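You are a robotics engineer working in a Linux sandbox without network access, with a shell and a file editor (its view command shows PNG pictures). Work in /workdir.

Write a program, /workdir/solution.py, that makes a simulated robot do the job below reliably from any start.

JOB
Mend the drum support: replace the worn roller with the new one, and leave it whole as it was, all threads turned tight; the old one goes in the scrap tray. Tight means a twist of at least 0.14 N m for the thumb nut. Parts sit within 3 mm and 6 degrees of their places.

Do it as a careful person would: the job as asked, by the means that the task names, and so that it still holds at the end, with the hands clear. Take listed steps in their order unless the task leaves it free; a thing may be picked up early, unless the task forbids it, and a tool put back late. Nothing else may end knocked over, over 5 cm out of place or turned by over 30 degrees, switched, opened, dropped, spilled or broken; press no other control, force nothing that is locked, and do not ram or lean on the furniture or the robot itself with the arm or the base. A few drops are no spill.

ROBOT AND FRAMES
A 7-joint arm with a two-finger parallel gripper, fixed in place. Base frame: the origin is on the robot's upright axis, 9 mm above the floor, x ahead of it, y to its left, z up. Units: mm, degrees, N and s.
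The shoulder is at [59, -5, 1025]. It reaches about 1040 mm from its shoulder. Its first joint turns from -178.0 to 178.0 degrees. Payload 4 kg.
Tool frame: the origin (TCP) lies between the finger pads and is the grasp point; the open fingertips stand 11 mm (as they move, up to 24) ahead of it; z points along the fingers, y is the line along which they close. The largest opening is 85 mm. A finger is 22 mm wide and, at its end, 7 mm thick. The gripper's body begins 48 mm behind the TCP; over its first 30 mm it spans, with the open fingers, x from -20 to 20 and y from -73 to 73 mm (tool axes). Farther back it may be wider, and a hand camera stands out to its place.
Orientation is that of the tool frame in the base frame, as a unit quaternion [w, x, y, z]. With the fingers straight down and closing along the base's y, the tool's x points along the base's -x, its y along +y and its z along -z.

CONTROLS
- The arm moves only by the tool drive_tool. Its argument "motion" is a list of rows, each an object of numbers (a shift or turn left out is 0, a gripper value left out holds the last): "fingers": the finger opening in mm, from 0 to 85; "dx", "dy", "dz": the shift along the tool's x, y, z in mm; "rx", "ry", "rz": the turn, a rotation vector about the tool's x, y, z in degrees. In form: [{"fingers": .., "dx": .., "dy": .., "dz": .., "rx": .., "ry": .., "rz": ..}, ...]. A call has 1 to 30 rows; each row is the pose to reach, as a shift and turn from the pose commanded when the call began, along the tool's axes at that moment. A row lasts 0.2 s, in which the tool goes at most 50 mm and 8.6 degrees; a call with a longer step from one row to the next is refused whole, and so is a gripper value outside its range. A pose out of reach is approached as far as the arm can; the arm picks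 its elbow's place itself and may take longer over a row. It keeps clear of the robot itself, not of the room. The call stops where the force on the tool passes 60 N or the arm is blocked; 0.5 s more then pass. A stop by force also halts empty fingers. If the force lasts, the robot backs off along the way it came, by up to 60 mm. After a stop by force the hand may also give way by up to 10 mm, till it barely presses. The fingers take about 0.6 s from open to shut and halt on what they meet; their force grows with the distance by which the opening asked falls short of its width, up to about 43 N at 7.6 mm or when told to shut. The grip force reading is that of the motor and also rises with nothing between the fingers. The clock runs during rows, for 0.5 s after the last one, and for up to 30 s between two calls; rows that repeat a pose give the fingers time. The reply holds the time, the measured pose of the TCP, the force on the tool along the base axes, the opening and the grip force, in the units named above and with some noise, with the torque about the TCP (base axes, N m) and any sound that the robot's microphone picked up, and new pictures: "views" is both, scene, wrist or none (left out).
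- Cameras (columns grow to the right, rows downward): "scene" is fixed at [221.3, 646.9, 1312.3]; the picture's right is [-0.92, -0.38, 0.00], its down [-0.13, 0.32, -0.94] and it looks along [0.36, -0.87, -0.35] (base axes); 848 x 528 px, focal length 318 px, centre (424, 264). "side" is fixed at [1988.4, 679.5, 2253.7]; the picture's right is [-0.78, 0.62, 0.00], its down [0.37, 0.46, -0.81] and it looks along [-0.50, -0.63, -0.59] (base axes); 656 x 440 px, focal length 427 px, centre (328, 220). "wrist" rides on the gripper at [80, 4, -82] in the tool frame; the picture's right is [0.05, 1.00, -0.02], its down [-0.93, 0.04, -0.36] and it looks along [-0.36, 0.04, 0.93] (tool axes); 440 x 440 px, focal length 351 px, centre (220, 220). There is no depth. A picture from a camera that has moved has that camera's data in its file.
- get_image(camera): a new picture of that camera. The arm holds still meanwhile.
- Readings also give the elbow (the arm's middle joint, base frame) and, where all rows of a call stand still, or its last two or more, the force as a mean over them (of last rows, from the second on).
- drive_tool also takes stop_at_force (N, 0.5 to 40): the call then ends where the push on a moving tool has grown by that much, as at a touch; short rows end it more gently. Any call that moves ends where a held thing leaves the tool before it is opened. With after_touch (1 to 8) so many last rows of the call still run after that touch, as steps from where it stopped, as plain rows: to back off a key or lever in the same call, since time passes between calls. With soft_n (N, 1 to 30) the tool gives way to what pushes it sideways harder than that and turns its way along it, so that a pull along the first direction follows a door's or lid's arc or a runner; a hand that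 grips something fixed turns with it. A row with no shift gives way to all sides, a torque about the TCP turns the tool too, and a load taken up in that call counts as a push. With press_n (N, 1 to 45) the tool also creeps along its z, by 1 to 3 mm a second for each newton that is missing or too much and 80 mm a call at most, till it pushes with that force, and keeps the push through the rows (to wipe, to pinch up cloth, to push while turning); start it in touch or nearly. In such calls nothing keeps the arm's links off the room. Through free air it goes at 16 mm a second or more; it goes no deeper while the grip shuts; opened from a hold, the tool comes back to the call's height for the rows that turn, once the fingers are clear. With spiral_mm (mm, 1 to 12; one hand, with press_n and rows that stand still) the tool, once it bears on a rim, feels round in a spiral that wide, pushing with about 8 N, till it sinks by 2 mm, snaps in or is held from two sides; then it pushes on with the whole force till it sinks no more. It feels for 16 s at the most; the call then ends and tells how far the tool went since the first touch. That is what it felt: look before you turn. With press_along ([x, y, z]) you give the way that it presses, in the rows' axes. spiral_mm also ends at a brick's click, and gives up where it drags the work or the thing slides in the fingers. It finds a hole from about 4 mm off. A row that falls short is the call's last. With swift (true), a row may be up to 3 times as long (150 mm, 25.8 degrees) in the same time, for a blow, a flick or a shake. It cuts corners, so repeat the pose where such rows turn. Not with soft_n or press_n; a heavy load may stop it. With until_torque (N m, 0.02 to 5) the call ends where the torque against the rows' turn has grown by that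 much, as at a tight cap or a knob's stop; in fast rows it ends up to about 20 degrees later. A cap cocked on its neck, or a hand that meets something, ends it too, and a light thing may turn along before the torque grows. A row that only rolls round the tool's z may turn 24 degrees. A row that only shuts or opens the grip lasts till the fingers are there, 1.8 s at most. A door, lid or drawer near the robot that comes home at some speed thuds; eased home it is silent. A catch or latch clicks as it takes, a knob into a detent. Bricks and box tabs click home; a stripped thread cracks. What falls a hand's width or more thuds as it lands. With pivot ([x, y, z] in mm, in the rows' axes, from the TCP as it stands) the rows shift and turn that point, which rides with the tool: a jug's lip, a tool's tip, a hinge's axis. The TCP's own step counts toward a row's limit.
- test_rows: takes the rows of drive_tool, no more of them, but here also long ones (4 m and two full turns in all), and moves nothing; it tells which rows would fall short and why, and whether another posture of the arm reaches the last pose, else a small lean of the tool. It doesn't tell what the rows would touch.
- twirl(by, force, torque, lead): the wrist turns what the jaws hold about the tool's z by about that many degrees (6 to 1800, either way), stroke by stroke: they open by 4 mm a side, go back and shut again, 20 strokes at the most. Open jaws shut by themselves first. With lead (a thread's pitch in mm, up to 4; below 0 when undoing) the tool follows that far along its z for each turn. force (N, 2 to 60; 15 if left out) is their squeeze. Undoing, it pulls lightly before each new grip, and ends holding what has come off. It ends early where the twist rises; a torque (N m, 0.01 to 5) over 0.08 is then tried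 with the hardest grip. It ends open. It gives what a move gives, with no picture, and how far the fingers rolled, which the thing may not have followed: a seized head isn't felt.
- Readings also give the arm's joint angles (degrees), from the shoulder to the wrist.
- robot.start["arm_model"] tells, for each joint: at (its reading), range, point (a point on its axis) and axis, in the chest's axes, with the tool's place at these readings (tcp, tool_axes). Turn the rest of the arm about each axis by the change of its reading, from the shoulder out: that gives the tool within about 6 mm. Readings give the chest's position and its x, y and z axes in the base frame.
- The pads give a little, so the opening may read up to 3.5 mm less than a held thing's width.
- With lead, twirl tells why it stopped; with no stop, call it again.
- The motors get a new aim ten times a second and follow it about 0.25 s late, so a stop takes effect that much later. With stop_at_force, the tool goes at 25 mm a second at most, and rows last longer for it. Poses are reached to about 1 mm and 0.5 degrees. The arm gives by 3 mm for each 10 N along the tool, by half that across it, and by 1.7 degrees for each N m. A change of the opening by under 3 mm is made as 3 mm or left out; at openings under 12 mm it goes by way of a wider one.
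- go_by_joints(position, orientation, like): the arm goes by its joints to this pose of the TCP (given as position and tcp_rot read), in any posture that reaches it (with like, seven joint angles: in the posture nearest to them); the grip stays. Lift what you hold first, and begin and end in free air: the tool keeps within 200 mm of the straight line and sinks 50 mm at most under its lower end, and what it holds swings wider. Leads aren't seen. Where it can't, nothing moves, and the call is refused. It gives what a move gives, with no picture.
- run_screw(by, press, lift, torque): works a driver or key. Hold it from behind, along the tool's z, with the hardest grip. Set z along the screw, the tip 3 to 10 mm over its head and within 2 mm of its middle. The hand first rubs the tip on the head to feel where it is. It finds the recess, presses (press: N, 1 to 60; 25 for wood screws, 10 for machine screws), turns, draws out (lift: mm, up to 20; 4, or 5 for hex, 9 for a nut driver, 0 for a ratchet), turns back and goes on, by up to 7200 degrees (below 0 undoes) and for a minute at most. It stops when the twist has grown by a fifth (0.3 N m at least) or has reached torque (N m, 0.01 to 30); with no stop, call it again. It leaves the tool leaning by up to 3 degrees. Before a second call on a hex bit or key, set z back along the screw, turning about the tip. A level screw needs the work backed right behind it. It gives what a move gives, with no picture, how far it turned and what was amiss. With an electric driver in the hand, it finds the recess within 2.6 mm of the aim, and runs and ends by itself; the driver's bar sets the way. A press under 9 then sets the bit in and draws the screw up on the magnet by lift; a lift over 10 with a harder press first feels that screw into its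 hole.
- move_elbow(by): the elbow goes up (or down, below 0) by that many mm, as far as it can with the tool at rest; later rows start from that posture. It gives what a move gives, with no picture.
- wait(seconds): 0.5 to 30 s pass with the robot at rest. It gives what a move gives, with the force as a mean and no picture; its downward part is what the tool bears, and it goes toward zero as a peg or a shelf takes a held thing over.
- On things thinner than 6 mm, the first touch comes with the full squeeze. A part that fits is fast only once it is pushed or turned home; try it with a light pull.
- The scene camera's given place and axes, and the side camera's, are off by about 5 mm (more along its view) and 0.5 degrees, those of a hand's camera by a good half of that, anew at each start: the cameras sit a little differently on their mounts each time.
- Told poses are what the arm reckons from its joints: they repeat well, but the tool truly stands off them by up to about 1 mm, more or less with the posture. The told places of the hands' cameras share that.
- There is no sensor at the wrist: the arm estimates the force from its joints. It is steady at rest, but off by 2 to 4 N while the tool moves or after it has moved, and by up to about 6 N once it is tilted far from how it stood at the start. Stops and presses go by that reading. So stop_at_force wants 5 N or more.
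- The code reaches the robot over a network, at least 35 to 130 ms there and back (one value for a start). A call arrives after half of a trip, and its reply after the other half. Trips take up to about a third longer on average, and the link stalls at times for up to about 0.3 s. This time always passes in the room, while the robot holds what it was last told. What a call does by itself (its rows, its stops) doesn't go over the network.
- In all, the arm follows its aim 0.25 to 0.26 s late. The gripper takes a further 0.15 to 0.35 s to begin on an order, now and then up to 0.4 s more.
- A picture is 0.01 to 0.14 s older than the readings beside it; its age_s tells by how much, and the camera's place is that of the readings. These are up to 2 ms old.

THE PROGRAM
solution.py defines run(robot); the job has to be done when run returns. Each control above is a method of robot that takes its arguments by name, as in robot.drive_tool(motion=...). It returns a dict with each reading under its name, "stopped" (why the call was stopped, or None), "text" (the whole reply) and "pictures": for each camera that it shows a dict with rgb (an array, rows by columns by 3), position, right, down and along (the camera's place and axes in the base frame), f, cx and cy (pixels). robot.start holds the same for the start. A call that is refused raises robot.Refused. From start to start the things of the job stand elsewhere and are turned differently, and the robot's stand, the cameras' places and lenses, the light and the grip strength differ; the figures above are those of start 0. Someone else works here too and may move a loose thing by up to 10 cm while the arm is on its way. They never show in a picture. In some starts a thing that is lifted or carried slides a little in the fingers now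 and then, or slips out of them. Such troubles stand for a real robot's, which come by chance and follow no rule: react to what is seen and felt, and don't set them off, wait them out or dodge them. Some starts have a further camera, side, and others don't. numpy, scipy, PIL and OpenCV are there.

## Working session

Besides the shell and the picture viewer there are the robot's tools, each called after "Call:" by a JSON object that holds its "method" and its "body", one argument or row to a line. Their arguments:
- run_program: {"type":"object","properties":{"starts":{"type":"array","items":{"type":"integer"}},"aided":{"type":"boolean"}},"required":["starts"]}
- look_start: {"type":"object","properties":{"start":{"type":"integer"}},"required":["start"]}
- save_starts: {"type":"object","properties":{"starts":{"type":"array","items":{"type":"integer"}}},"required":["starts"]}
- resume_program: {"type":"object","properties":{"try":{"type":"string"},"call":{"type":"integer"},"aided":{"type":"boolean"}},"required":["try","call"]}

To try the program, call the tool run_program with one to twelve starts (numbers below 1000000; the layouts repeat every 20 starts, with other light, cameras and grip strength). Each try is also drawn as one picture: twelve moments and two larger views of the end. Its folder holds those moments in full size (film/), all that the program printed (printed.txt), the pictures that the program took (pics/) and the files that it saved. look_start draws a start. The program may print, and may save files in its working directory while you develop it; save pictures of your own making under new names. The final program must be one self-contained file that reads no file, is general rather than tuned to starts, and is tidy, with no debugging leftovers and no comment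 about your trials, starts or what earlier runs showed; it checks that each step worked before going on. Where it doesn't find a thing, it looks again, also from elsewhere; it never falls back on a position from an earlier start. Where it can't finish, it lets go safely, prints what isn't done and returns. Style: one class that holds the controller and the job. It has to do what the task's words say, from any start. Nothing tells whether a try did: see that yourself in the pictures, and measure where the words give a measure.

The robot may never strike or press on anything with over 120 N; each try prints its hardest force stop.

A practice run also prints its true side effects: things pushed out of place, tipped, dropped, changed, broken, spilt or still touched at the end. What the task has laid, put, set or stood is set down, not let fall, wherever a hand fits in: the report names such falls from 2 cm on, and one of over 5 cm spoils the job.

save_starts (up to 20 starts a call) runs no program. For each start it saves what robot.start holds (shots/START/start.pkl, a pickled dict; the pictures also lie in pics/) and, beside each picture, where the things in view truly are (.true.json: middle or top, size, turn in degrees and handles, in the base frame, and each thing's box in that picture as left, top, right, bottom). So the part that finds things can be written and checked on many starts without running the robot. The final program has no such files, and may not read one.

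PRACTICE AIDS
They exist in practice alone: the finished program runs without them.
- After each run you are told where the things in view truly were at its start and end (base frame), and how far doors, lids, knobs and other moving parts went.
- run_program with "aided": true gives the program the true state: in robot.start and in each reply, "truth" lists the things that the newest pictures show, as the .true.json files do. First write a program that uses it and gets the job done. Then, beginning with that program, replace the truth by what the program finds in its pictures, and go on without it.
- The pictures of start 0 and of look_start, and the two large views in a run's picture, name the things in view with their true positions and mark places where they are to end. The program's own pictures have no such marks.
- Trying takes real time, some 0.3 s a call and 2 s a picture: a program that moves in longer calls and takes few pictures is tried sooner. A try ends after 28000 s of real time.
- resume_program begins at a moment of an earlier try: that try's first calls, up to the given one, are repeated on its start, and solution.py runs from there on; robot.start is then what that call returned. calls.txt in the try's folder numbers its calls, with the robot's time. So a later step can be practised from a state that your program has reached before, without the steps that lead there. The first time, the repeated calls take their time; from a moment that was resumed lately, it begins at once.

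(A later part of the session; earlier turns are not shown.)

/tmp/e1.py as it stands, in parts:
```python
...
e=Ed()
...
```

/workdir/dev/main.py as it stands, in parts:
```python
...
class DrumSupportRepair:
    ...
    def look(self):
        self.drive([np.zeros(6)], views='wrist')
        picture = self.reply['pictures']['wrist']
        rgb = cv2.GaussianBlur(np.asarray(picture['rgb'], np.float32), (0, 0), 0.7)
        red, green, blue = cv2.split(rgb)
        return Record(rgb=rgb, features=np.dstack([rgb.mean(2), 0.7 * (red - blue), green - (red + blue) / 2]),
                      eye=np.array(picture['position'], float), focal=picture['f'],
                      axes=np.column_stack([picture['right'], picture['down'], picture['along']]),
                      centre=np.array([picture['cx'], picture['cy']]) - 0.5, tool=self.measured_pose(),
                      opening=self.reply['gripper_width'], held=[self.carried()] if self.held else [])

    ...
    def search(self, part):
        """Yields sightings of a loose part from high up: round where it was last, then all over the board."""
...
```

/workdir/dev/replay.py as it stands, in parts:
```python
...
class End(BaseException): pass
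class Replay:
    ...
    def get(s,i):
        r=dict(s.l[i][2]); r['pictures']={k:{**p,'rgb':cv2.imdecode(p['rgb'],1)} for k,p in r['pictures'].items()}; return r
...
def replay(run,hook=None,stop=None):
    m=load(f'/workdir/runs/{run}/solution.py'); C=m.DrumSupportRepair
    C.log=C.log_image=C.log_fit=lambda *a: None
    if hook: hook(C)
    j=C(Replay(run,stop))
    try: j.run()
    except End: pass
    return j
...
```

```bash
cd /workdir && sed -n 929,1430p dev/main.py
```

```text
    def let_go(self):
        """Opens the fingers round the held part, and returns it as it then stands."""
        thing, self.held = self.carried(), None
        self.set_fingers(self.open_width(thing.kind))
        return self.moved(thing, thing.place)

    def still_held(self):
        """Tells whether the part is still in the fingers; if not, notes where to look for it."""
        if self.held and self.held.fallen:
            self.loose[self.held.part] = self.held.fallen
            self.held = None
        return self.held is not None

    def see_in_hand(self, view, thing):
        return self.refine([view], thing, shift=1, turn=2, reaches=(3, 2, 1.5, 1.5))

    def grasp(self, part, thing, offset=(0, 0, 0), shallow=False):
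        """Lowers the open fingers round a part from straight above and shuts them; tells whether they hold it.

        `shallow` makes do with a grip by the fingertips where the hand cannot get all the way down.
        """
        kind, yaw = part[0], thing.yaw if self.is_oblong(thing) else None
        height, waist = self.grip_height(kind, thing.tilt), self.waist(kind, thing.tilt)
        middle = thing.place + waist * thing.axes[:, 2] + offset
        level = middle[2] + height - waist
        place = middle - self.attitude(np.r_[middle[:2], level], self.heading)[:, 2] * (height - waist)
        self.move(np.r_[place[:2], self.place[2]], None if yaw is None else self.nearest(yaw, self.heading, 180))
        if self.blocked_before(level, step=5) and self.place[2] > level + (7 - offset[2] if shallow else 2):
            self.log(' blocked', self.place[2] - level)  #DBG
            return False
        self.centre_on(place, yaw)
        self.set_fingers(0)
        self.log(' grasp', part, self.reply['gripper_width'] - self.width(kind), offset)  #DBG
        if not self.grips(kind):
            self.set_fingers(self.open_width(kind))
            return False
        self.note_held(part, thing)
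        return True

    def examine(self, views, thing):
        """Settles a loose part's face and pose from a far and a near view; returns it with its support."""
        faces, board = [thing], self.bracket.place[2]
        if thing.kind == 'nut' and thing.tilt != 90:
            faces.append(self.moved(self.thing('nut', thing.place, tilt=180 - thing.tilt), thing.place, 0, thing.lean))
        # A nut that lies hub up also shows most edges of an upright one, so it gets the benefit of the doubt.
        thing, support = max((self.refine_loose(views, face, (8, 6, 4, 2.5, 1.5, 1.5)) for face in faces),
                             key=lambda fit: fit[1] + 0.12 * (fit[0].tilt == 180) - 0.1 * any(fit[0].lean))
        if abs(thing.place[2] - board) < 2.7 and not any(thing.lean):
            thing = self.refine(views, self.moved(thing, np.r_[thing.place[:2], board]))[0]
        return thing, support

    def close_in(self, part, failed):
        """Finds a loose part and brings the open fingers just over it; returns it as seen twice, and the grip."""
        kind, board = part[0], self.bracket.place[2]
        sightings, others = self.search(part), self.known_things(but=part)
        for attempt in range(20):
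            last = self.loose[part]
            heading = self.roomiest_grip(last, others, failed).heading
            above = self.look_at(last.place, self.TRAVEL + (40 if kind == 'bar' else 0), heading, 40)
            thing = self.spot_part(above, part, np.r_[last.place[:2], board], 60)
            self.loose[part] = thing or next(sightings)
            if not thing or np.linalg.norm((thing.place - last.place)[:2]) > 15:
                continue
            grip = self.roomiest_grip(thing, others, failed)
            self.travel(thing.place, grip.heading, fingers=self.open_width(kind))
            by_stud = self.gap(thing.place, others, board + 30) < self.open_width(kind) / 2 + 30
            level = max(board + (108 if by_stud else 68), self.edges_of([thing])[:, 2].max() + 38)
            self.move(np.r_[thing.place[:2], level])
            thing, support = self.examine([above, self.look()], thing)
            self.log(' pick', part, thing.tilt, thing.place, thing.place[2] - board, thing.yaw, thing.lean, support)  #DBG
            if support > max(0.75 - 0.025 * attempt, 0.6):
                self.loose[part] = thing
                return thing, grip
            self.loose[part] = next(sightings)
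        raise RuntimeError(f'the {kind} was not found')

    def reach_slanted(self, thing, tilt, slant):
        """Lowers the slanted fingers to the waist of a part that lies on the board at a tilt."""
        self.slant = slant
        along = self.attitude(thing.place, self.heading)[:, 2]
        finger_corner = 3 * -along[2] + 11 * np.hypot(*along[:2])
        waist = np.r_[thing.place[:2], self.bracket.place[2] + max(self.waist(thing.kind, tilt), finger_corner + 1.5)]
        place = waist - (self.fingertips(self.width(thing.kind)) - 3) * along
        self.move(place + 45 * self.UP)
        self.blocked_before(place[2], step=3)
        self.log(' tip', self.slant, self.place[2] - place[2], self.reply['gripper_width'], self.reply['wrist_force'])  #DBG

    def tip_up(self, thing):
        """Tips a part that lies on the board a quarter turn toward upright, by swinging the hand over it."""
        backward = thing.tilt == 90 and abs(self.nearest(thing.yaw - self.heading, 0)) > 90
        first, second = (55, -25) if backward else (-25, 55)
        self.reach_slanted(thing, thing.tilt, first)
        self.set_fingers(0)
        if self.grips(thing.kind):
            self.move(self.place + 45 * self.UP)
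            self.reach_slanted(thing, thing.tilt - 90, second)
        self.set_fingers(self.open_width(thing.kind))
        self.move(self.place + 45 * self.UP)
        self.slant = 0
        self.rise()

    def set_right(self, thing):
        """Parks a part that was found leaning, on its side or upside down, and so brings it nearer to upright."""
        part = self.held.part
        self.slant = np.clip(-self.axes[:2, 1] @ thing.lean, -25, 25) if part[0] == 'nut' else 0
        parked = self.park()
        self.slant = 0
        if parked and thing.tilt:
            self.tip_up(self.loose[part])

    def pick_up(self, part):
        """Finds a loose part, stands it up if it has fallen over, grips it and sees how it sits in the fingers."""
        failed = []
        for _ in range(12):
            thing, grip = self.close_in(part, failed)
            if self.grasp(part, thing, grip.offset, shallow=len(failed) > 1):
                self.note_held(part, self.see_in_hand(self.look(), thing)[0])
                self.log('  in hand', self.held.place, self.bearing(self.held.axes[:, 0]))  #DBG
                del self.loose[part]
                failed.clear()
                self.rise()
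                if self.still_held() and (thing.tilt or any(thing.lean)):
                    self.set_right(thing)
            else:
                failed.append(self.heading)
                if np.linalg.norm((thing.place - self.seated(part).place)[:2]) < 15 and self.is_on_stud(part):
                    self.take_off(part)
            if self.still_held():
                return
        raise RuntimeError(f'the {part[0]} could not be picked up')

    def set_down(self, place, heading):
        """Lowers the held part at a place till it bears, and lets go; not so if it bears too high."""
        self.travel(place, heading)
        if not self.still_held():
            return False
        part = self.held.part
        self.centre_on(place, tolerance=2)
        lowest = min(self.carried().place[2], *self.edges_of([self.carried()])[:, 2])
        level = self.place[2] + place[2] - lowest
        self.move(np.r_[self.place[:2], level + 40])
        if not self.blocked_before(level + 8, step=5):
            self.blocked_before(level - 14, step=1.2, force=5)
        self.log(' set down', part, self.place[2] - level, self.reply['wrist_force'])  #DBG
        if not self.still_held() or self.place[2] > level + 14:
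            return False
        self.loose[part] = self.let_go()
        self.rise()
        return True

    def park(self):
        """Sets the held part down on a free spot of the board; tells whether it stayed in the fingers till then."""
        for _ in range(4):
            place, heading = self.free_spot(self.held.part, slanted=self.held.thing.tilt or self.slant)
            if self.held.part[0] == 'bar':
                heading += self.heading - self.carried().yaw
            if self.set_down(place, heading):
                return True
            if not self.held:
                return False
            self.board.room[np.linalg.norm(self.board.points - place, axis=2) < 60] = 0
        raise RuntimeError(f'the {self.held.part[0]} could not be set down')

    def clear_level(self, kind):
        """Level of the TCP at which a gripped part is just clear of the studs."""
        return self.bracket.place[2] + self.STUD_TOP * self.scale + self.grip_height(kind) + 8

    def height_on_stud(self, view, part):
        """How far over its seat the picture shows a part on its stud; infinite if it is not there."""
        seat = self.seated(part)
        others = [self.seated(other, rise) for other, rise in self.mounted.items() if other != part]
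        rises = np.arange(0, self.STUD_TOP - self.PARTS[part[0]].seat, 2)
        fits = [self.refine([view], self.seated(part, rise), shift=0.8, lift=1.2, turn=0.5,
                            covers=[self.bracket, *others], reaches=(3, 2, 1.5, 1.5)) for rise in rises]
        thing, support = fits[np.argmax([fit[1] for fit in fits] + 0.1 * (rises == 0))]
        self.log('  on stud', part, thing.place - seat.place, support)  #DBG
        return thing.place[2] - seat.place[2] if support > 0.65 and self.has_its_colour(view, thing) else np.inf

    def along_bracket(self):
        return self.nearest(self.bracket.yaw, self.bearing(self.bracket.place))

    def is_on_stud(self, part):
        """Looks whether a part that is not in the fingers rests on its stud, and notes where it is."""
        view = self.stand_over(part, self.along_bracket(), self.clear_level(part[0]), 85)
        rise = self.height_on_stud(view, part)
        if rise < np.inf:
            self.loose.pop(part, None)
            self.mounted[part] = rise if part[0] == 'nut' or rise > 2.5 else 0
        else:
            self.mounted.pop(part, None)
            self.loose.setdefault(part, self.seated(part))
        return part in self.mounted

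    def draw_off(self, part):
        """Lifts the gripped part off its stud; tells whether it is off."""
        start, level = self.place[2], self.clear_level(part[0])
        if self.blocked_before(level, step=4, force=7) and self.grips(part[0]):
            self.log(' binds', part, self.place[2] - start, self.reply['wrist_force'])  #DBG
            self.feel_to(start)
            self.let_go()
            return False
        del self.mounted[part]
        self.rise()
        return self.still_held() or not self.is_on_stud(part)

    def take_off(self, part):
        """Takes the bar, the spacer or the roller off the bracket."""
        kind = part[0]
        for _ in range(5):
            self.stand_over(part, self.along_bracket(), self.clear_level(kind), self.open_width(kind))
            if self.grasp(part, self.seated(part, self.mounted[part])) and self.draw_off(part):
                return
        raise RuntimeError(f'the {kind} could not be taken off')

    def sits_as_gripped(self, view):
        thing = self.carried()
        fitted, support = self.see_in_hand(view, thing)
        self.log('  in hand now', (fitted.place - thing.place) @ self.axes, fitted.yaw - thing.yaw, support)  #DBG
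        return support > 0.55 and np.linalg.norm(fitted.place - thing.place) < 0.7

    def lower_onto_stud(self, part):
        """Lowers the held part till it rests on its seat or thread, feeling round where it is stopped early."""
        seat, rest = self.seated(part), self.thread.get(part, 0)
        offsets = [np.zeros(3)] * 2 + [*self.ring(0.9, 0, 6)[:, :3], *self.ring(1.8, 0, 8)[:, :3]]
        for attempt, offset in enumerate(offsets):
            self.centre_on(seat.place + offset, seat.yaw if part[0] == 'bar' else None)
            level = self.place[2] + seat.place[2] + rest - self.carried().place[2]
            if self.place[2] < level + 22 or not self.feel_to(level + 4, step=2.5):
                self.feel_to(level - 6, step=1.2)
            rise = self.carried().place[2] - seat.place[2]
            self.log(' lower', part, offset[:2], 'rise', rise, rest, (self.carried().place - seat.place)[:2], self.reply['wrist_force'])  #DBG
            if not self.grips(part[0]):
                return False
            if rise > rest + 2 and attempt % 3 == 0 and not self.sits_as_gripped(view := self.look()):
                rise = self.height_on_stud(view, part)
                if rise > rest + 2:
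                    return False
            if rise < rest + (10 if attempt and part[0] != 'nut' else 2):
                self.mounted[part] = rise if part[0] == 'nut' else 0
                return True
            self.move(self.place + 3 * self.UP)
        return False

    def bring_to_stud(self, part):
        """Fetches a loose part and slides it on to its stud; one that shifts in the fingers is gripped anew."""
        kind = part[0]
        for _ in range(8):
            self.pick_up(part)
            heading = self.bearing(self.seated(part).place) + self.SWING if kind == 'nut' else self.along_bracket()
            if kind == 'bar':
                heading += self.heading - self.carried().yaw
            view = self.stand_over(part, heading, self.clear_level(kind))
            if self.grips(kind) and self.sits_as_gripped(view) and self.lower_onto_stud(part):
                return
            self.rise()
            if self.still_held():
                print(f'The {kind} has shifted in the fingers or would not go on; it is gripped anew.')
                self.park()
            elif self.is_on_stud(part):
                return
        raise RuntimeError(f'the {kind} could not be put on')

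    def put_on(self, part):
        """Mounts the roller, the spacer or the bar, and looks whether it lies on its seat."""
        for _ in range(3):
            self.bring_to_stud(part)
            if self.held:
                self.let_go()
            if self.is_on_stud(part):
                if not self.mounted[part]:
                    return
                self.remove(part)
        raise RuntimeError(f'the {part[0]} does not sit in its place')

    # ------------------------------------------------------------------ thumb nuts

    def straddle_nut(self, nut, winding):
        """Puts the open fingers round a nut on its stud, and measures how high it stands."""
        heading = self.bearing(self.seated(nut).place) + winding
        for _ in range(4):
            place = self.seated(nut, self.mounted[nut]).place + self.grip_height('nut') * self.UP
            near = np.linalg.norm(self.place - place) < 6
            self.stand_over(nut, heading, place[2] if near else self.clear_level('nut'), self.open_width('nut'))
            place = self.seated(nut, self.mounted[nut]).place + self.grip_height('nut') * self.UP
            self.centre_on(place, tolerance=0.55)
            if self.place[2] < place[2] + 3:
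                return
            self.feel_to(place[2], step=5)
        raise RuntimeError('the fingers could not get round a thumb nut')

    def turn_nut(self, nut, angle, firm=False, **options):
        """Turns a nut (clockwise above zero) along its thread, with a light or a firm grip."""
        if not self.held:
            self.set_fingers(0 if firm else self.width('nut') - 5)
            if not self.grips('nut'):
                raise RuntimeError('a thumb nut was not felt where it was seen')
            self.note_held(nut, self.seated(nut, self.mounted[nut]))
        start, per_degree = self.heading, self.PITCH * self.scale / 360
        rise = max(self.mounted[nut], 0)
        arrived = self.roll(angle, advance=min(angle * per_degree, rise), **options)
        self.log(' turned', nut, start - self.heading, 'from rise', self.mounted[nut], self.reply['wrist_force'], self.reply['wrist_torque'][2], self.reply['grasp_force'])  #DBG
        self.mounted[nut] = max(rise - (start - self.heading) * per_degree, 0)
        return arrived

    def wrench(self, nut, angle):
        """A short, firm turn that bears down to hold the bracket; returns the twist that opening takes away."""
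        level = self.place[2]
        self.turn_nut(nut, angle, firm=True, press=2.2)
        self.drive([np.array([0, 0, self.place[2] - level, 0, 0, 0])])
        self.drive([np.zeros(6)])
        torque = self.reply['wrist_torque'][2]
        self.let_go()
        self.log(' twist', torque - self.reply['wrist_torque'][2])  #DBG
        return torque - self.reply['wrist_torque'][2]

    def comes_free(self, idle_force):
        """Tries the gripped nut with a light pull."""
        start = self.place
        for lift in (3, 6):
            self.move(start + lift * self.UP)
            self.log(' pull', self.reply['wrist_force'][2] - idle_force)  #DBG
            if self.reply['wrist_force'][2] < idle_force - 3.2:
                self.move(start - self.UP)
                return False
        return True

    def unscrew(self, nut):
        """Undoes a nut stroke by stroke and lifts it off."""
        before, idle_forces = np.inf, []
        for _ in range(22):
            self.straddle_nut(nut, -self.SWING)
            angle, rise = 2 * self.SWING, self.mounted[nut]
            if rise < min(before + 0.4, 2):
                self.wrench(nut, -30)
                angle -= 30
            near_the_end = rise > 3.5 and bool(idle_forces)
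            self.turn_nut(nut, -angle, press=-1 if near_the_end else 0, until_torque=0.38)
            self.thread[nut], before = self.mounted[nut], rise
            if near_the_end and self.comes_free(np.median(idle_forces)) and self.draw_off(nut):
                return
            if self.held:
                self.let_go()
                idle_forces.append(self.reply['wrist_force'][2])
        raise RuntimeError('a thumb nut could not be undone')

    def bears_twist(self, nut):
        """Tells whether the nut twice bears more than the twist asked for; gives up where it turns freely."""
        twists = []
        while len(twists) < 2 or (len(twists) < 9 and max(twists[-2:]) > 0.06):
            twists.append(self.wrench(nut, 11))
            if sum(twist > 1.2 * self.TIGHT for twist in twists) == 2:
                return True
        return False

    def way_home(self):
        return (self.home.place - self.bracket.place) * [1, 1, 0], self.home.yaw - self.bracket.yaw

    def slide_back(self, tolerance):
        """Slides the bracket home by the bar's rib if turning the nuts has shifted its studs by over `tolerance`.

        Arm and pads give before the bracket moves, so what the first slide leaves over is pushed farther.
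        """
        bar = ('bar', 0)
        for extra in (0, 5, 5):
            self.track_bracket()
            shift, turn = self.way_home()
            self.log(' off home', shift, turn)  #DBG
            if np.linalg.norm(shift) + self.STUD_X * abs(np.radians(turn)) < tolerance:
                return
            self.stand_over(bar, self.along_bracket(), self.clear_level('bar'), self.open_width('bar'))
            if self.grasp(bar, self.seated(bar)):
                shift, turn = self.way_home()
                push = shift + np.clip(shift, -extra, extra)
                if self.glide(self.place + push, self.heading + turn, 2, stop_at_force=15):
                    self.bracket = self.home
                self.log(' slid', self.reply['wrist_force'], self.reply['stopped'])  #DBG
                self.let_go()

    def screw_on(self, nut):
        """Starts a nut on its stud, runs it down and checks that it is both seated and tight.

        The bracket is loose, so the strokes near the seat are slow and end as soon as the twist grows.
        """
        self.bring_to_stud(nut)
        if self.held and np.hypot(*self.held.place[:2]) > 2:
            self.let_go()
        may_be_down = False
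        for _ in range(30):
            if not self.held:
                self.straddle_nut(nut, self.SWING)
            rise = self.mounted[nut]
            if rise > 2.2:
                self.turn_nut(nut, 2 * self.SWING, press=0.8, until_torque=0.38)
                self.let_go()
            elif not may_be_down:
                may_be_down = not self.turn_nut(nut, 180, press=0.8, step=12, until_torque=0.22) or rise < 1.1
                self.let_go()
            else:
                tight, may_be_down = self.bears_twist(nut), False
                self.slide_back(tolerance=25)
                if tight:
                    self.rise()
                    return
        raise RuntimeError('a thumb nut could not be tightened')

    # ------------------------------------------------------------------ the job

    def remove(self, part):
        """Takes a part off the bracket and parks it on the board."""
        if part[0] == 'nut':
            self.unscrew(part)
        else:
            self.take_off(part)
        for _ in range(4):
            if not self.still_held():
                self.pick_up(part)
            if self.park():
                return
        raise RuntimeError(f'the {part[0]} keeps slipping out of the fingers')

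    def offset_in_tray(self, part):
        """How far a part is seen to lie from the tray's middle, along both its sides."""
        thing = self.spot_part(self.find_tray(), part, self.tray.place + 4 * self.UP, 60)
        if not thing:
            return np.full(2, np.inf)
        self.loose[part] = thing
        return np.abs((thing.place - self.tray.place) @ self.tray.axes)[:2]

    def heading_into_tray(self):
        others = [thing for thing in self.known_things() if thing is not self.tray]
        return self.roomiest_grip(self.moved(self.held.thing, self.tray.place, self.tray.yaw), others, step=90).heading

    def put_in_tray(self, part):
        """Sets a part down in the tray; one that fell in is set down anew if the fingers fit round it."""
        for _ in range(5):
            if not self.still_held():
                self.pick_up(part)
            tray, whole = self.spot_tray(self.look_at(self.tray.place, self.TRAVEL + 25, self.heading_into_tray(), 48))
            if not whole or np.linalg.norm(tray.place - self.tray.place) > 5:
                self.find_tray()
            gently = self.still_held() and self.set_down(self.tray.place + 4 * self.UP, self.heading_into_tray())
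            if not self.still_held():
                offset = self.offset_in_tray(part)
                if offset.max() < self.IN_TRAY and (gently or offset.min() > 8):
                    return
        raise RuntimeError(f'the {part[0]} could not be set down in the tray')

    def scrap(self, part):
        self.take_off(part)
        self.put_in_tray(part)

    def check_scrap(self, part):
        if self.offset_in_tray(part).max() > self.IN_TRAY:
            self.put_in_tray(part)

    def prepare(self):
        views = self.find_bracket()
        self.touch_bracket()
        self.survey(views)

    def withdraw(self):
        """Sets down whatever is still held and takes the hand clear of the work."""
        try:
            if self.held and self.held.part in self.mounted:
                self.let_go()
            if self.still_held():
                self.park()
            if self.bracket:
                self.rise(self.TRAVEL + 80)
        except Exception as trouble:
            print(f'The hand could not be taken clear: {trouble}.')

    def run(self):
        steps = [
            ('find the work', self.prepare),
            ('undo the first nut', self.remove, ('nut', -1)),
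            ('undo the second nut', self.remove, ('nut', 1)),
            ('take off the bar', self.remove, ('bar', 0)),
            ('take off the spacer', self.remove, ('spacer', 1)),
            ('scrap the worn roller', self.scrap, ('worn roller', 1)),
            ('fit the new roller', self.put_on, ('new roller', 1)),
            ('refit the spacer', self.put_on, ('spacer', 1)),
            ('refit the bar', self.put_on, ('bar', 0)),
            ('tighten the first nut', self.screw_on, ('nut', 1)),
            ('tighten the second nut', self.screw_on, ('nut', -1)),
            ('put the support back where it stood', self.slide_back, 2.5),
            ('see that the worn roller is still in the tray', self.check_scrap, ('worn roller', 1)),
        ]
        try:
            while steps:
                _, action, *arguments = steps[0]
                self.log('STEP', steps[0][0])  #DBG
                action(*arguments)
                steps.pop(0)
            print('The roller is replaced, both nuts are tight and the worn roller is in the tray.')
        except Exception as trouble:
            print(f"Stopped: {trouble}. Not done: {', '.join(step[0] for step in steps)}.")
        self.withdraw()


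def run(robot):
    DrumSupportRepair(robot).run()
```

```bash
cd /workdir && cat dev/replay.py dev/tlean.py dev/build.sh; grep -h "set down" runs/0*/log.txt | awk '{print $0}' | python3 -c "
import sys,re
v=[]
for l in sys.stdin:
    m=re.search(r\"set down \('([a-z ]+)', (-?\d)\) (-?[\d.]+)\",l)
    if m: v.append((float(m.group(3)),m.group(1)))
v.sort()
print(len(v)); print(v[:25]); print(v[-15:])
"
```

```text
import sys,os,pickle,importlib.util,numpy as np,cv2,copy
def load(path):
    spec=importlib.util.spec_from_file_location('m'+str(abs(hash(path))),path); m=importlib.util.module_from_spec(spec); spec.loader.exec_module(m); return m
class End(BaseException): pass
class Replay:
    class Refused(Exception): pass
    def __init__(s,run,stop=None):
        s.l=pickle.load(open(f'/workdir/runs/{run}/log.pkl','rb')); s.i=0; s.start=s.get(0); s.stop=stop or len(s.l)
    def get(s,i):
        r=dict(s.l[i][2]); r['pictures']={k:{**p,'rgb':cv2.imdecode(p['rgb'],1)} for k,p in r['pictures'].items()}; return r
    def __getattr__(s,name):
        def call(**kw):
            s.i+=1
            if s.i>=s.stop or s.l[s.i][0]!=name: raise End()
            return s.get(s.i)
        return call
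def replay(run,hook=None,stop=None):
    m=load(f'/workdir/runs/{run}/solution.py'); C=m.DrumSupportRepair
    C.log=C.log_image=C.log_fit=lambda *a: None
    if hook: hook(C)
    j=C(Replay(run,stop))
    try: j.run()
    except End: pass
    return j
def crop(j,v,things,size=70,out=420,dots=True):
    c=j.project(v,things[0].place[None]+[0,0,10])[0]; k=out/(2*size)
    im=cv2.warpAffine(v.rgb,np.array([[k,0,out/2-k*c[0]],[0,k,out/2-k*c[1]]]),(out,out),flags=cv2.INTER_CUBIC).clip(0,255).astype(np.uint8)[...,::-1].copy()
    if dots:
        E=j.edges_of(things); E=E[(((v.eye-E[:,:3])*E[:,6:9]).sum(1)>=0)&j.in_sight(v,E[:,:3],things)]
        for u in j.project(v,E[:,:3]): cv2.circle(im,tuple(np.round((u-c)*k+out/2).astype(int)),1,(0,255,0),-1)
    return im
def grid(ims,n,path='/tmp/m.png'):
    ims=ims+[ims[0]*0]*(-len(ims)%n); cv2.imwrite(path,np.vstack([np.hstack(ims[i:i+n]) for i in range(0,len(ims),n)]))
import sys,time; sys.path.insert(0,'/workdir/dev')
from replay import *
np.set_printoptions(precision=1,suppress=True)
M=load('/workdir/dev/main.py').DrumSupportRepair; M.log=M.log_fit=M.log_image=lambda *a:None
def state(run,stop):
    j=replay(run,stop=stop); k=M.__new__(M); k.__dict__.update(j.__dict__); k.shapes=k.make_shapes(); k.held=None; return k
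def view(k,i):
    k.drive=lambda *a,**kw: setattr(k,'reply',k.robot.get(i)); return k.look()
if __name__=='__main__':
  for run,part,name,after in (('016_start49',('new roller',1),'new roller',284),('016_start51',('worn roller',1),'worn roller',238)):
    k=state(run,60); k.mounted.pop(('worn roller',1)); n=0
    for i in range(after+1,len(k.robot.l)):
        r=k.robot.l[i][2]
        ts=[t for t in r.get('truth') or [] if t['name']==name and t['tilt']]
        if not r['pictures'] or not ts: continue
        v=view(k,i); c=np.array(ts[0]['centre']); t0=time.time()
        th=k.spot_part(v,part,np.r_[c[:2]+10,k.bracket.place[2]],60 if v.eye[2]-c[2]<260 else 220)
        print(run,i,round(v.eye[2]-c[2]),None if not th else (th.tilt,th.place+th.axes[:,2]*10.5-c,np.hypot(*th.lean).round()),'vis',k.in_sight(v,c+k.ring(27,10,20)[:,:3]).mean(),'%.1fs'%(time.time()-t0))
#!/bin/sh
cd /workdir
if [ "$1" = final ]; then grep -v '#DBG' dev/main.py > solution.py
elif [ "$1" = stress ]; then (cat dev/main.py dev/wrap.py; sed "s/NDROPS/$2/; s/SEED/$3/" dev/stress.py) > solution.py
else cat dev/main.py dev/wrap.py > solution.py; fi
python -m py_compile solution.py && wc -l solution.py
529
[(-14.0, 'nut'), (-7.78, 'nut'), (-7.45, 'spacer'), (-7.24, 'worn roller'), (-6.64, 'nut'), (-6.38, 'worn roller'), (-5.37, 'nut'), (-4.81, 'spacer'), (-4.74, 'nut'), (-4.11, 'nut'), (-4.1, 'spacer'), (-4.02, 'spacer'), (-3.97, 'nut'), (-3.6, 'spacer'), (-3.53, 'nut'), (-3.39, 'nut'), (-3.1, 'spacer'), (-2.93, 'spacer'), (-2.9, 'nut'), (-2.79, 'spacer'), (-2.72, 'nut'), (-2.66, 'nut'), (-2.49, 'worn roller'), (-2.47, 'spacer'), (-2.42, 'spacer')]
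[(5.43, 'new roller'), (5.44, 'worn roller'), (5.48, 'nut'), (5.49, 'nut'), (5.68, 'worn roller'), (6.26, 'new roller'), (6.3, 'worn roller'), (7.72, 'new roller'), (7.77, 'new roller'), (9.71, 'nut'), (10.89, 'nut'), (11.25, 'nut'), (12.91, 'spacer'), (13.04, 'worn roller'), (19.61, 'worn roller')]
```

```bash
cd /workdir && for d in runs/0*; do if [ -f $d/log.txt ]; then echo "$d $(grep -m1 ' board ' $d/log.txt | cut -c1-80) $(ls $d/log.pkl 2>/dev/null | wc -l)"; fi; done | awk '{print}' | tail -110 | cut -c6-80 | column -c 200
```

```text
bash: column: command not found
```

```bash
cd /workdir && ls runs/*/log.pkl | cut -d/ -f2 | cut -d_ -f1 | uniq -c; ls runs/026_start1514; ls runs/026_start1514/pics | head -5; cat runs/026_start1514/pics/*.json | head -30; nproc; ls shots | head -50 | tr '\n' ' '
```

```text
     12 007
      6 009
     12 011
     12 012
      4 015
      8 016
     12 017
      8 018
      8 019
      1 020
      1 021
      1 022
      1 023
     12 024
      6 027
      8 028
calls.txt
film
film.png
pics
printed.txt
solution.py
000_scene.json
000_scene.png
000_side.json
000_side.png
000_wrist.json
{"position": [49.6, -497.2, 1320.2], "right": [0.9872, 0.1592, 0.0], "down": [0.0961, -0.596, -0.7972], "along": [-0.1269, 0.787, -0.6037], "f": 384.6, "cx": 424.0, "cy": 264.0, "age_s": 0.097}{"position": [-857.0, 459.9, 1857.7], "right": [-0.4458, -0.8951, 0.0], "down": [-0.4495, 0.2239, -0.8647], "along": [0.774, -0.3855, -0.5022], "f": 519.4, "cx": 328.0, "cy": 220.0, "age_s": 0.111}{"position": [214.0, 354.0, 1144.3], "right": [0.0539, 0.9981, -0.0298], "down": [0.861, -0.0313, 0.5077], "along": [0.5058, -0.053, -0.861], "f": 350.9, "cx": 220.0, "cy": 220.0, "age_s": 0.016}{"position": [271.0, 387.5, 1180.7], "right": [-0.2973, 0.9544, -0.0279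], "down": [0.8199, 0.2702, 0.5047], "along": [0.4892, 0.1271, -0.8628], "f": 350.9, "cx": 220.0, "cy": 220.0, "age_s": 0.022}{"position": [389.1, 356.8, 1035.6], "right": [0.7715, 0.6355, -0.0295], "down": [0.5617, -0.6587, 0.5005], "along": [0.2986, -0.4028, -0.8652], "f": 350.9, "cx": 220.0, "cy": 220.0, "age_s": 0.018}{"position": [370.7, 371.3, 968.6], "right": [0.7714, 0.6358, -0.0289], "down": [0.5616, -0.6587, 0.5008], "along": [0.2993, -0.4025, -0.8651], "f": 350.9, "cx": 220.0, "cy": 220.0, "age_s": 0.034}{"position": [492.6, 355.7, 1050.8], "right": [0.6309, -0.7749, -0.0364], "down": [-0.6583, -0.5597, 0.5034], "along": [-0.4105, -0.2937, -0.8633], "f": 350.9, "cx": 220.0, "cy": 220.0, "age_s": 0.047}{"position": [492.1, 357.5, 965.5], "right": [0.6311, -0.7748, -0.0362], "down": [-0.658, -0.5595, 0.5041], "along": [-0.4108, -0.2943, -0.8629], "f": 350.9, "cx": 220.0, "cy": 220.0, "age_s": 0.02}{"position": [497.7, 234.4, 965.6], "right": [-0.7728, -0.6337, -0.0334], "down": [-0.558, 0.6536, 0.5113], "along": [-0.3021, 0.4138, -0.8588], "f": 350.9, "cx": 220.0, "cy": 220.0, "age_s": 0.038}{"position": [488.5, 245.0, 1050.5], "right": [-0.7731, -0.6335, -0.0331], "down": [-0.5577, 0.6538, 0.5113], "along": [-0.3023, 0.4137, -0.8588], "f": 350.9, "cx": 220.0, "cy": 220.0, "age_s": 0.043}{"position": [487.8, 244.8, 965.6], "right": [-0.7775, -0.6282, -0.0305], "down": [-0.5519, 0.6582, 0.5121], "along": [-0.3017, 0.4149, -0.8584], "f": 350.9, "cx": 220.0, "cy": 220.0, "age_s": 0.029}{"position": [512.4, 99.7, 1121.3], "right": [-0.6726, 0.7393, -0.0336], "down": [0.6247, 0.5915, 0.5097], "along": [0.3967, 0.3218, -0.8598], "f": 350.9, "cx": 220.0, "cy": 220.0, "age_s": 0.035}{"position": [294.6, 373.6, 1120.7], "right": [-0.9928, 0.1155, -0.0335], "down": [0.0827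, 0.8578, 0.5073], "along": [0.0874, 0.5008, -0.8611], "f": 350.9, "cx": 220.0, "cy": 220.0, "age_s": 0.046}{"position": [668.4, 189.1, 1121.9], "right": [0.2183, -0.9756, -0.025], "down": [-0.8393, -0.2008, 0.5052], "along": [-0.4979, -0.0894, -0.8626], "f": 350.9, "cx": 220.0, "cy": 220.0, "age_s": 0.029}{"position": [436.2, 188.5, 939.1], "right": [-0.8213, 0.5692, -0.0375], "down": [0.4749, 0.7187, 0.5078], "along": [0.316, 0.3993, -0.8606], "f": 350.9, "cx": 220.0, "cy": 220.0, "age_s": 0.025}{"position": [437.0, 188.0, 920.0], "right": [-0.8213, 0.5693, -0.0378], "down": [0.4748, 0.7187, 0.5079], "along": [0.3162, 0.3991, -0.8606], "f": 350.9, "cx": 220.0, "cy": 220.0, "age_s": 0.043}{"position": [437.5, 188.2, 920.5], "right": [-0.8187, 0.5734, -0.0303], "down": [0.4824, 0.7154, 0.5054], "along": [0.3115, 0.3992, -0.8624], "f": 350.9, "cx": 220.0, "cy": 220.0, "age_s": 0.034}{"position": [437.8, 187.0, 921.8], "right": [-0.8178, 0.5746, -0.0315], "down": [0.4817, 0.7136, 0.5087], "along": [0.3147, 0.4009, -0.8604], "f": 350.9, "cx": 220.0, "cy": 220.0, "age_s": 0.023}{"position": [438.7, 186.6, 922.6], "right": [-0.8208, 0.5701, -0.0345], "down": [0.477, 0.7174, 0.5077], "along": [0.3142, 0.4003, -0.8609], "f": 350.9, "cx": 220.0, "cy": 220.0, "age_s": 0.047}{"position": [437.9, 186.0, 923.2], "right": [-0.8171, 0.5755, -0.0357], "down": [0.4806, 0.7141, 0.5089], "along": [0.3183, 0.3987, -0.86], "f": 350.9, "cx": 220.0, "cy": 220.0, "age_s": 0.02}{"position": [440.1, 186.0, 924.6], "right": [-0.8172, 0.5753, -0.0358], "down": [0.4811, 0.715, 0.5071], "along": [0.3175, 0.3971, -0.8611], "f": 350.9, "cx": 220.0, "cy": 220.0, "age_s": 0.044}{"position": [369.0, 274.1, 938.8], "right": [-0.9294, 0.3678, -0.0316], "down": [0.3021, 0.8069, 0.5076], "along": [0.2121, 0.4622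, -0.861], "f": 350.9, "cx": 220.0, "cy": 220.0, "age_s": 0.046}{"position": [370.7, 272.5, 917.3], "right": [-0.9293, 0.3679, -0.0317], "down": [0.3022, 0.8071, 0.5072], "along": [0.2121, 0.4618, -0.8613], "f": 350.9, "cx": 220.0, "cy": 220.0, "age_s": 0.042}{"position": [369.6, 272.5, 918.2], "right": [-0.928, 0.371, -0.0353], "down": [0.3032, 0.8066, 0.5073], "along": [0.2167, 0.4601, -0.861], "f": 350.9, "cx": 220.0, "cy": 220.0, "age_s": 0.017}{"position": [370.0, 271.5, 918.6], "right": [-0.9284, 0.3701, -0.0315], "down": [0.3035, 0.8049, 0.5098], "along": [0.2141, 0.4638, -0.8597], "f": 350.9, "cx": 220.0, "cy": 220.0, "age_s": 0.031}{"position": [371.0, 271.8, 920.5], "right": [-0.9278, 0.3715, -0.0352], "down": [0.3042, 0.8074, 0.5057], "along": [0.2163, 0.4585, -0.862], "f": 350.9, "cx": 220.0, "cy": 220.0, "age_s": 0.018}{"position": [370.4, 271.8, 921.1], "right": [-0.9259, 0.3763, -0.0337], "down": [0.3087, 0.8048, 0.507], "along": [0.2179, 0.459, -0.8613], "f": 350.9, "cx": 220.0, "cy": 220.0, "age_s": 0.021}{"position": [370.4, 271.0, 921.7], "right": [-0.9269, 0.3741, -0.0329], "down": [0.3065, 0.8041, 0.5095], "along": [0.217, 0.4621, -0.8599], "f": 350.9, "cx": 220.0, "cy": 220.0, "age_s": 0.03}{"position": [371.1, 270.7, 923.2], "right": [-0.926, 0.376, -0.0342], "down": [0.3077, 0.804, 0.5089], "along": [0.2188, 0.4607, -0.8601], "f": 350.9, "cx": 220.0, "cy": 220.0, "age_s": 0.029}{"position": [371.6, 270.8, 924.0], "right": [-0.9264, 0.3751, -0.0325], "down": [0.3074, 0.8036, 0.5097], "along": [0.2173, 0.4622, -0.8598], "f": 350.9, "cx": 220.0, "cy": 220.0, "age_s": 0.041}{"position": [372.0, 269.7, 925.0], "right": [-0.9253, 0.378, -0.0302], "down": [0.3112, 0.8027, 0.5087], "along": [0.2166, 0.4613, -0.8604], "f": 350.9, "cx": 220.0, "cy": 220.0,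 "age_s": 0.029}{"position": [387.4, 354.0, 941.6], "right": [0.7606, 0.6486, -0.0292], "down": [0.5707, -0.6465, 0.5064], "along": [0.3096, -0.4018, -0.8618], "f": 350.9, "cx": 220.0, "cy": 220.0, "age_s": 0.039}{"position": [343.5, 400.8, 937.6], "right": [0.7604, 0.6486, -0.0312], "down": [0.573, -0.6476, 0.5022], "along": [0.3056, -0.3998, -0.8642], "f": 350.9, "cx": 220.0, "cy": 220.0, "age_s": 0.018}{"position": [342.2, 401.2, 934.7], "right": [0.7602, 0.649, -0.0295], "down": [0.57, -0.6446, 0.5096], "along": [0.3117, -0.4041, -0.86], "f": 350.9, "cx": 220.0, "cy": 220.0, "age_s": 0.037}{"position": [618.9, 204.2, 992.0], "right": [0.8248, 0.5646, -0.03], "down": [0.4992, -0.7024, 0.5075], "along": [0.2655, -0.4335, -0.8611], "f": 350.9, "cx": 220.0, "cy": 220.0, "age_s": 0.047}{"position": [670.2, 191.3, 1121.7], "right": [0.2235, -0.9744, -0.0245], "down": [-0.8378, -0.2049, 0.5059], "along": [-0.498, -0.0925, -0.8622], "f": 350.9, "cx": 220.0, "cy": 220.0, "age_s": 0.017}{"position": [672.0, 189.5, 1121.4], "right": [0.2239, -0.9739, -0.036], "down": [-0.8356, -0.2108, 0.5073], "along": [-0.5016, -0.0836, -0.861], "f": 350.9, "cx": 220.0, "cy": 220.0, "age_s": 0.019}{"position": [291.6, 485.6, 967.1], "right": [0.8396, -0.5423, -0.0312], "down": [-0.455, -0.7335, 0.5049], "along": [-0.2967, -0.4097, -0.8626], "f": 350.9, "cx": 220.0, "cy": 220.0, "age_s": 0.031}{"position": [311.6, 520.5, 900.6], "right": [0.8396, -0.5423, -0.031], "down": [-0.4551, -0.7335, 0.5049], "along": [-0.2965, -0.4098, -0.8626], "f": 350.9, "cx": 220.0, "cy": 220.0, "age_s": 0.03}{"position": [312.3, 521.8, 857.4], "right": [0.8393, -0.5428, -0.0302], "down": [-0.4558, -0.7328, 0.5052], "along": [-0.2963, -0.4102, -0.8625], "f": 350.9, "cx": 220.0, "cy": 220.0, "age_s": 0.02}{"position":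 [342.0, 400.6, 935.5], "right": [0.7613, 0.6477, -0.0283], "down": [0.5698, -0.6477, 0.5058], "along": [0.3093, -0.4013, -0.8622], "f": 350.9, "cx": 220.0, "cy": 220.0, "age_s": 0.036}{"position": [342.6, 400.9, 934.3], "right": [0.7613, 0.6479, -0.0287], "down": [0.57, -0.6474, 0.506], "along": [0.3092, -0.4015, -0.8621], "f": 350.9, "cx": 220.0, "cy": 220.0, "age_s": 0.017}{"position": [332.2, 537.0, 966.6], "right": [0.3314, 0.943, -0.0308], "down": [0.82, -0.2717, 0.5038], "along": [0.4667, -0.1922, -0.8633], "f": 350.9, "cx": 220.0, "cy": 220.0, "age_s": 0.024}{"position": [293.8, 546.2, 900.1], "right": [0.3041, 0.9523, -0.0288], "down": [0.8261, -0.2485, 0.5058], "along": [0.4744, -0.1777, -0.8622], "f": 350.9, "cx": 220.0, "cy": 220.0, "age_s": 0.023}{"position": [294.6, 547.0, 858.9], "right": [0.3039, 0.9523, -0.0287], "down": [0.8259, -0.2484, 0.5061], "along": [0.4749, -0.1775, -0.862], "f": 350.9, "cx": 220.0, "cy": 220.0, "age_s": 0.015}{"position": [342.3, 400.2, 937.6], "right": [0.7585, 0.6509, -0.0318], "down": [0.5738, -0.644, 0.506], "along": [0.3089, -0.4021, -0.8619], "f": 350.9, "cx": 220.0, "cy": 220.0, "age_s": 0.033}{"position": [341.8, 400.4, 937.3], "right": [0.7573, 0.6524, -0.0285], "down": [0.5735, -0.6435, 0.507], "along": [0.3124, -0.4003, -0.8614], "f": 350.9, "cx": 220.0, "cy": 220.0, "age_s": 0.038}{"position": [462.2, 403.8, 1006.6], "right": [0.7575, 0.6523, -0.0282], "down": [0.573, -0.6436, 0.5074], "along": [0.3128, -0.4005, -0.8613], "f": 350.9, "cx": 220.0, "cy": 220.0, "age_s": 0.018}{"position": [436.4, 433.4, 899.5], "right": [0.7622, 0.6467, -0.028], "down": [0.5688, -0.6485, 0.5059], "along": [0.3091, -0.4016, -0.8622], "f": 350.9, "cx": 220.0, "cy": 220.0, "age_s": 0.025}{"position": [435.4, 433.8, 863.7], "right": [0.7618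, 0.6473, -0.029], "down": [0.5695, -0.6477, 0.5061], "along": [0.3088, -0.402, -0.862], "f": 350.9, "cx": 220.0, "cy": 220.0, "age_s": 0.028}{"position": [387.2, 354.4, 942.7], "right": [0.7619, 0.6471, -0.0289], "down": [0.5692, -0.6477, 0.5063], "along": [0.3088, -0.4022, -0.8619], "f": 350.9, "cx": 220.0, "cy": 220.0, "age_s": 0.026}{"position": [386.6, 353.9, 942.5], "right": [0.7566, 0.6535, -0.0255], "down": [0.5736, -0.6444, 0.5058], "along": [0.3141, -0.3973, -0.8622], "f": 350.9, "cx": 220.0, "cy": 220.0, "age_s": 0.026}{"position": [328.7, 474.6, 965.5], "right": [0.5333, 0.8453, -0.0332], "down": [0.7377, -0.4455, 0.5071], "along": [0.4138, -0.2949, -0.8612], "f": 350.9, "cx": 220.0, "cy": 220.0, "age_s": 0.046}{"position": [293.8, 494.9, 898.9], "right": [0.5427, 0.8394, -0.0308], "down": [0.7314, -0.4542, 0.5087], "along": [0.413, -0.2985, -0.8604], "f": 350.9, "cx": 220.0, "cy": 220.0, "age_s": 0.023}{"position": [293.9, 495.1, 860.0], "right": [0.5427, 0.8394, -0.0309], "down": [0.7315, -0.4541, 0.5086], "along": [0.4129, -0.2986, -0.8605], "f": 350.9, "cx": 220.0, "cy": 220.0, "age_s": 0.029}{"position": [320.5, 329.2, 938.8], "right": [-0.1356, 0.9902, -0.0332], "down": [0.8511, 0.1336, 0.5078], "along": [0.5072, 0.0406, -0.8608], "f": 350.9, "cx": 220.0, "cy": 220.0, "age_s": 0.02}{"position": [320.1, 329.0, 924.2], "right": [-0.138, 0.99, -0.0266], "down": [0.8508, 0.1323, 0.5086], "along": [0.5071, 0.0476, -0.8606], "f": 350.9, "cx": 220.0, "cy": 220.0, "age_s": 0.046}{"position": [320.2, 328.7, 923.1], "right": [-0.138, 0.9901, -0.0262], "down": [0.8502, 0.1321, 0.5095], "along": [0.508, 0.0481, -0.8601], "f": 350.9, "cx": 220.0, "cy": 220.0, "age_s": 0.026}{"position": [319.7, 328.3, 922.1], "right": [-0.1423, 0.9895, -0.0255], "down": [0.8489, 0.1352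, 0.5111], "along": [0.5091, 0.051, -0.8592], "f": 350.9, "cx": 220.0, "cy": 220.0, "age_s": 0.041}{"position": [320.6, 330.1, 920.9], "right": [-0.1381, 0.99, -0.0276], "down": [0.8485, 0.1327, 0.5124], "along": [0.5109, 0.0474, -0.8584], "f": 350.9, "cx": 220.0, "cy": 220.0, "age_s": 0.04}{"position": [321.1, 329.2, 920.3], "right": [-0.1391, 0.9899, -0.0258], "down": [0.8509, 0.1329, 0.5082], "along": [0.5065, 0.0488, -0.8608], "f": 350.9, "cx": 220.0, "cy": 220.0, "age_s": 0.031}{"position": [320.7, 329.8, 919.5], "right": [-0.1388, 0.9899, -0.0293], "down": [0.8512, 0.1344, 0.5073], "along": [0.5061, 0.0455, -0.8613], "f": 350.9, "cx": 220.0, "cy": 220.0, "age_s": 0.044}{"position": [320.9, 328.4, 918.0], "right": [-0.1417, 0.9896, -0.0257], "down": [0.8509, 0.135, 0.5078], "along": [0.5059, 0.0501, -0.8611], "f": 350.9, "cx": 220.0, "cy": 220.0, "age_s": 0.026}{"position": [320.3, 329.8, 918.0], "right": [-0.1409, 0.9895, -0.0325], "down": [0.8504, 0.1378, 0.5077], "along": [0.5069, 0.0439, -0.8609], "f": 350.9, "cx": 220.0, "cy": 220.0, "age_s": 0.046}{"position": [320.2, 329.4, 917.0], "right": [-0.1407, 0.9897, -0.0271], "down": [0.8518, 0.1349, 0.5062], "along": [0.5046, 0.0482, -0.862], "f": 350.9, "cx": 220.0, "cy": 220.0, "age_s": 0.023}{"position": [319.6, 359.0, 917.1], "right": [0.2381, 0.9708, -0.0271], "down": [0.8404, -0.192, 0.5069], "along": [0.487, -0.1434, -0.8616], "f": 350.9, "cx": 220.0, "cy": 220.0, "age_s": 0.019}{"position": [320.2, 329.8, 917.0], "right": [-0.137, 0.9902, -0.0279], "down": [0.852, 0.1322, 0.5067], "along": [0.5053, 0.0457, -0.8617], "f": 350.9, "cx": 220.0, "cy": 220.0, "age_s": 0.044}{"position": [320.4, 329.1, 917.4], "right": [-0.1427, 0.9894, -0.0283], "down": [0.8516, 0.1373, 0.5059], "along": [0.5044, 0.0481, -0.8621],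 "f": 350.9, "cx": 220.0, "cy": 220.0, "age_s": 0.024}{"position": [320.4, 359.3, 916.9], "right": [0.2359, 0.9712, -0.0316], "down": [0.8397, -0.1873, 0.5096], "along": [0.4891, -0.1468, -0.8598], "f": 350.9, "cx": 220.0, "cy": 220.0, "age_s": 0.03}{"position": [577.9, 308.7, 966.6], "right": [0.5732, 0.8191, -0.0256], "down": [0.7136, -0.4835, 0.5069], "along": [0.4028, -0.3088, -0.8616], "f": 350.9, "cx": 220.0, "cy": 220.0, "age_s": 0.032}{"position": [555.4, 343.7, 899.7], "right": [0.7384, 0.6736, -0.0314], "down": [0.5924, -0.6257, 0.5076], "along": [0.3223, -0.3935, -0.861], "f": 350.9, "cx": 220.0, "cy": 220.0, "age_s": 0.043}{"position": [555.0, 342.4, 860.9], "right": [0.7385, 0.6735, -0.0316], "down": [0.5923, -0.6257, 0.5075], "along": [0.3221, -0.3935, -0.8611], "f": 350.9, "cx": 220.0, "cy": 220.0, "age_s": 0.042}{"position": [409.0, 254.3, 939.8], "right": [0.1006, 0.9944, -0.0303], "down": [0.8593, -0.0715, 0.5063], "along": [0.5013, -0.077, -0.8618], "f": 350.9, "cx": 220.0, "cy": 220.0, "age_s": 0.032}{"position": [407.7, 253.0, 923.8], "right": [0.0944, 0.9951, -0.0294], "down": [0.8566, -0.0661, 0.5117], "along": [0.5073, -0.0734, -0.8586], "f": 350.9, "cx": 220.0, "cy": 220.0, "age_s": 0.046}{"position": [408.6, 253.6, 923.1], "right": [0.0974, 0.9947, -0.0311], "down": [0.8574, -0.0681, 0.5101], "along": [0.5053, -0.0763, -0.8595], "f": 350.9, "cx": 220.0, "cy": 220.0, "age_s": 0.034}{"position": [409.3, 253.6, 922.5], "right": [0.0969, 0.9948, -0.0298], "down": [0.8583, -0.0683, 0.5087], "along": [0.504, -0.0749, -0.8604], "f": 350.9, "cx": 220.0, "cy": 220.0, "age_s": 0.043}{"position": [408.8, 253.8, 922.0], "right": [0.0973, 0.9947, -0.031], "down": [0.8606, -0.0684, 0.5047], "along": [0.4999, -0.0758, -0.8627], "f": 350.9, "cx": 220.0, "cy": 220.0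, "age_s": 0.028}{"position": [407.6, 253.7, 920.5], "right": [0.0969, 0.9948, -0.0312], "down": [0.8562, -0.0674, 0.5122], "along": [0.5074, -0.0764, -0.8583], "f": 350.9, "cx": 220.0, "cy": 220.0, "age_s": 0.033}{"position": [409.2, 253.7, 919.3], "right": [0.0966, 0.9948, -0.0307], "down": [0.8601, -0.0678, 0.5055], "along": [0.5009, -0.0753, -0.8622], "f": 350.9, "cx": 220.0, "cy": 220.0, "age_s": 0.025}{"position": [408.4, 253.8, 918.0], "right": [0.0994, 0.9946, -0.0295], "down": [0.8578, -0.0707, 0.5091], "along": [0.5042, -0.076, -0.8602], "f": 350.9, "cx": 220.0, "cy": 220.0, "age_s": 0.029}{"position": [409.0, 253.9, 919.1], "right": [0.1014, 0.9944, -0.0323], "down": [0.8615, -0.0715, 0.5026], "along": [0.4974, -0.0788, -0.8639], "f": 350.9, "cx": 220.0, "cy": 220.0, "age_s": 0.047}{"position": [415.9, 282.9, 919.1], "right": [0.4649, 0.8848, -0.0303], "down": [0.7704, -0.3875, 0.5063], "along": [0.4362, -0.2587, -0.8619], "f": 350.9, "cx": 220.0, "cy": 220.0, "age_s": 0.043}{"position": [408.4, 253.1, 918.6], "right": [0.0969, 0.9949, -0.0289], "down": [0.8601, -0.0692, 0.5053], "along": [0.5008, -0.0739, -0.8624], "f": 350.9, "cx": 220.0, "cy": 220.0, "age_s": 0.025}{"position": [408.7, 253.4, 917.8], "right": [0.1002, 0.9945, -0.0306], "down": [0.8583, -0.0709, 0.5081], "along": [0.5032, -0.0772, -0.8607], "f": 350.9, "cx": 220.0, "cy": 220.0, "age_s": 0.045}{"position": [408.4, 252.8, 917.6], "right": [0.0912, 0.9953, -0.0312], "down": [0.8605, -0.063, 0.5056], "along": [0.5013, -0.0729, -0.8622], "f": 350.9, "cx": 220.0, "cy": 220.0, "age_s": 0.046}{"position": [422.8, 295.6, 917.4], "right": [0.6196, 0.7843, -0.0311], "down": [0.6853, -0.5212, 0.5086], "along": [0.3828, -0.3364, -0.8604], "f": 350.9, "cx": 220.0, "cy": 220.0, "age_s": 0.038}{"position":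 [671.7, 191.7, 1121.6], "right": [0.2285, -0.973, -0.0319], "down": [-0.8337, -0.2125, 0.5097], "along": [-0.5028, -0.0899, -0.8597], "f": 350.9, "cx": 220.0, "cy": 220.0, "age_s": 0.018}2
0 1 10 11 12 13 14 15 16 17 18 19 2 3 4 40 41 42 44 46 47 48 49 5 50 51 52 53 54 55 56 57 58 59 6 60 61 7 8 9 
```

```bash
cd /workdir && mkdir -p dev/boards && cat > dev/mkboards.py <<'E'
import sys,glob; sys.path.insert(0,'/workdir/dev')
from replay import *
seen=set()
for p in sorted(glob.glob('/workdir/runs/*/log.pkl'),reverse=True):
    run=p.split('/')[-2]; s=run.split('start')[1]
    if s in seen or not s.isdigit(): continue
    out={}
    def hook(C):
        def mb(self,views,*a,**k):
            out.update(bias=self.bias,scale=self.scale,place=self.bracket.place,yaw=self.bracket.yaw,mounted=self.mounted,
                       views=[{**{k:v for k,v in vars(v).items() if k not in('features','rgb')},'rgb':v.rgb.astype(np.float16)} for v in views])
            raise End()
        C.map_board=mb
    try:
        j=replay(run,hook)
        if out:
            out['truth']={t['name']:t for e in j.robot.l[:j.robot.i+1] for t in (e[2].get('truth') or [])}
            pickle.dump(out,open(f'/workdir/dev/boards/{s}.pkl','wb')); seen.add(s)
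    except Exception as e: print(run,repr(e)[:80])
print(len(seen))
E
timeout 560 python dev/mkboards.py 2>&1 | tail -20
```

```text
75
```

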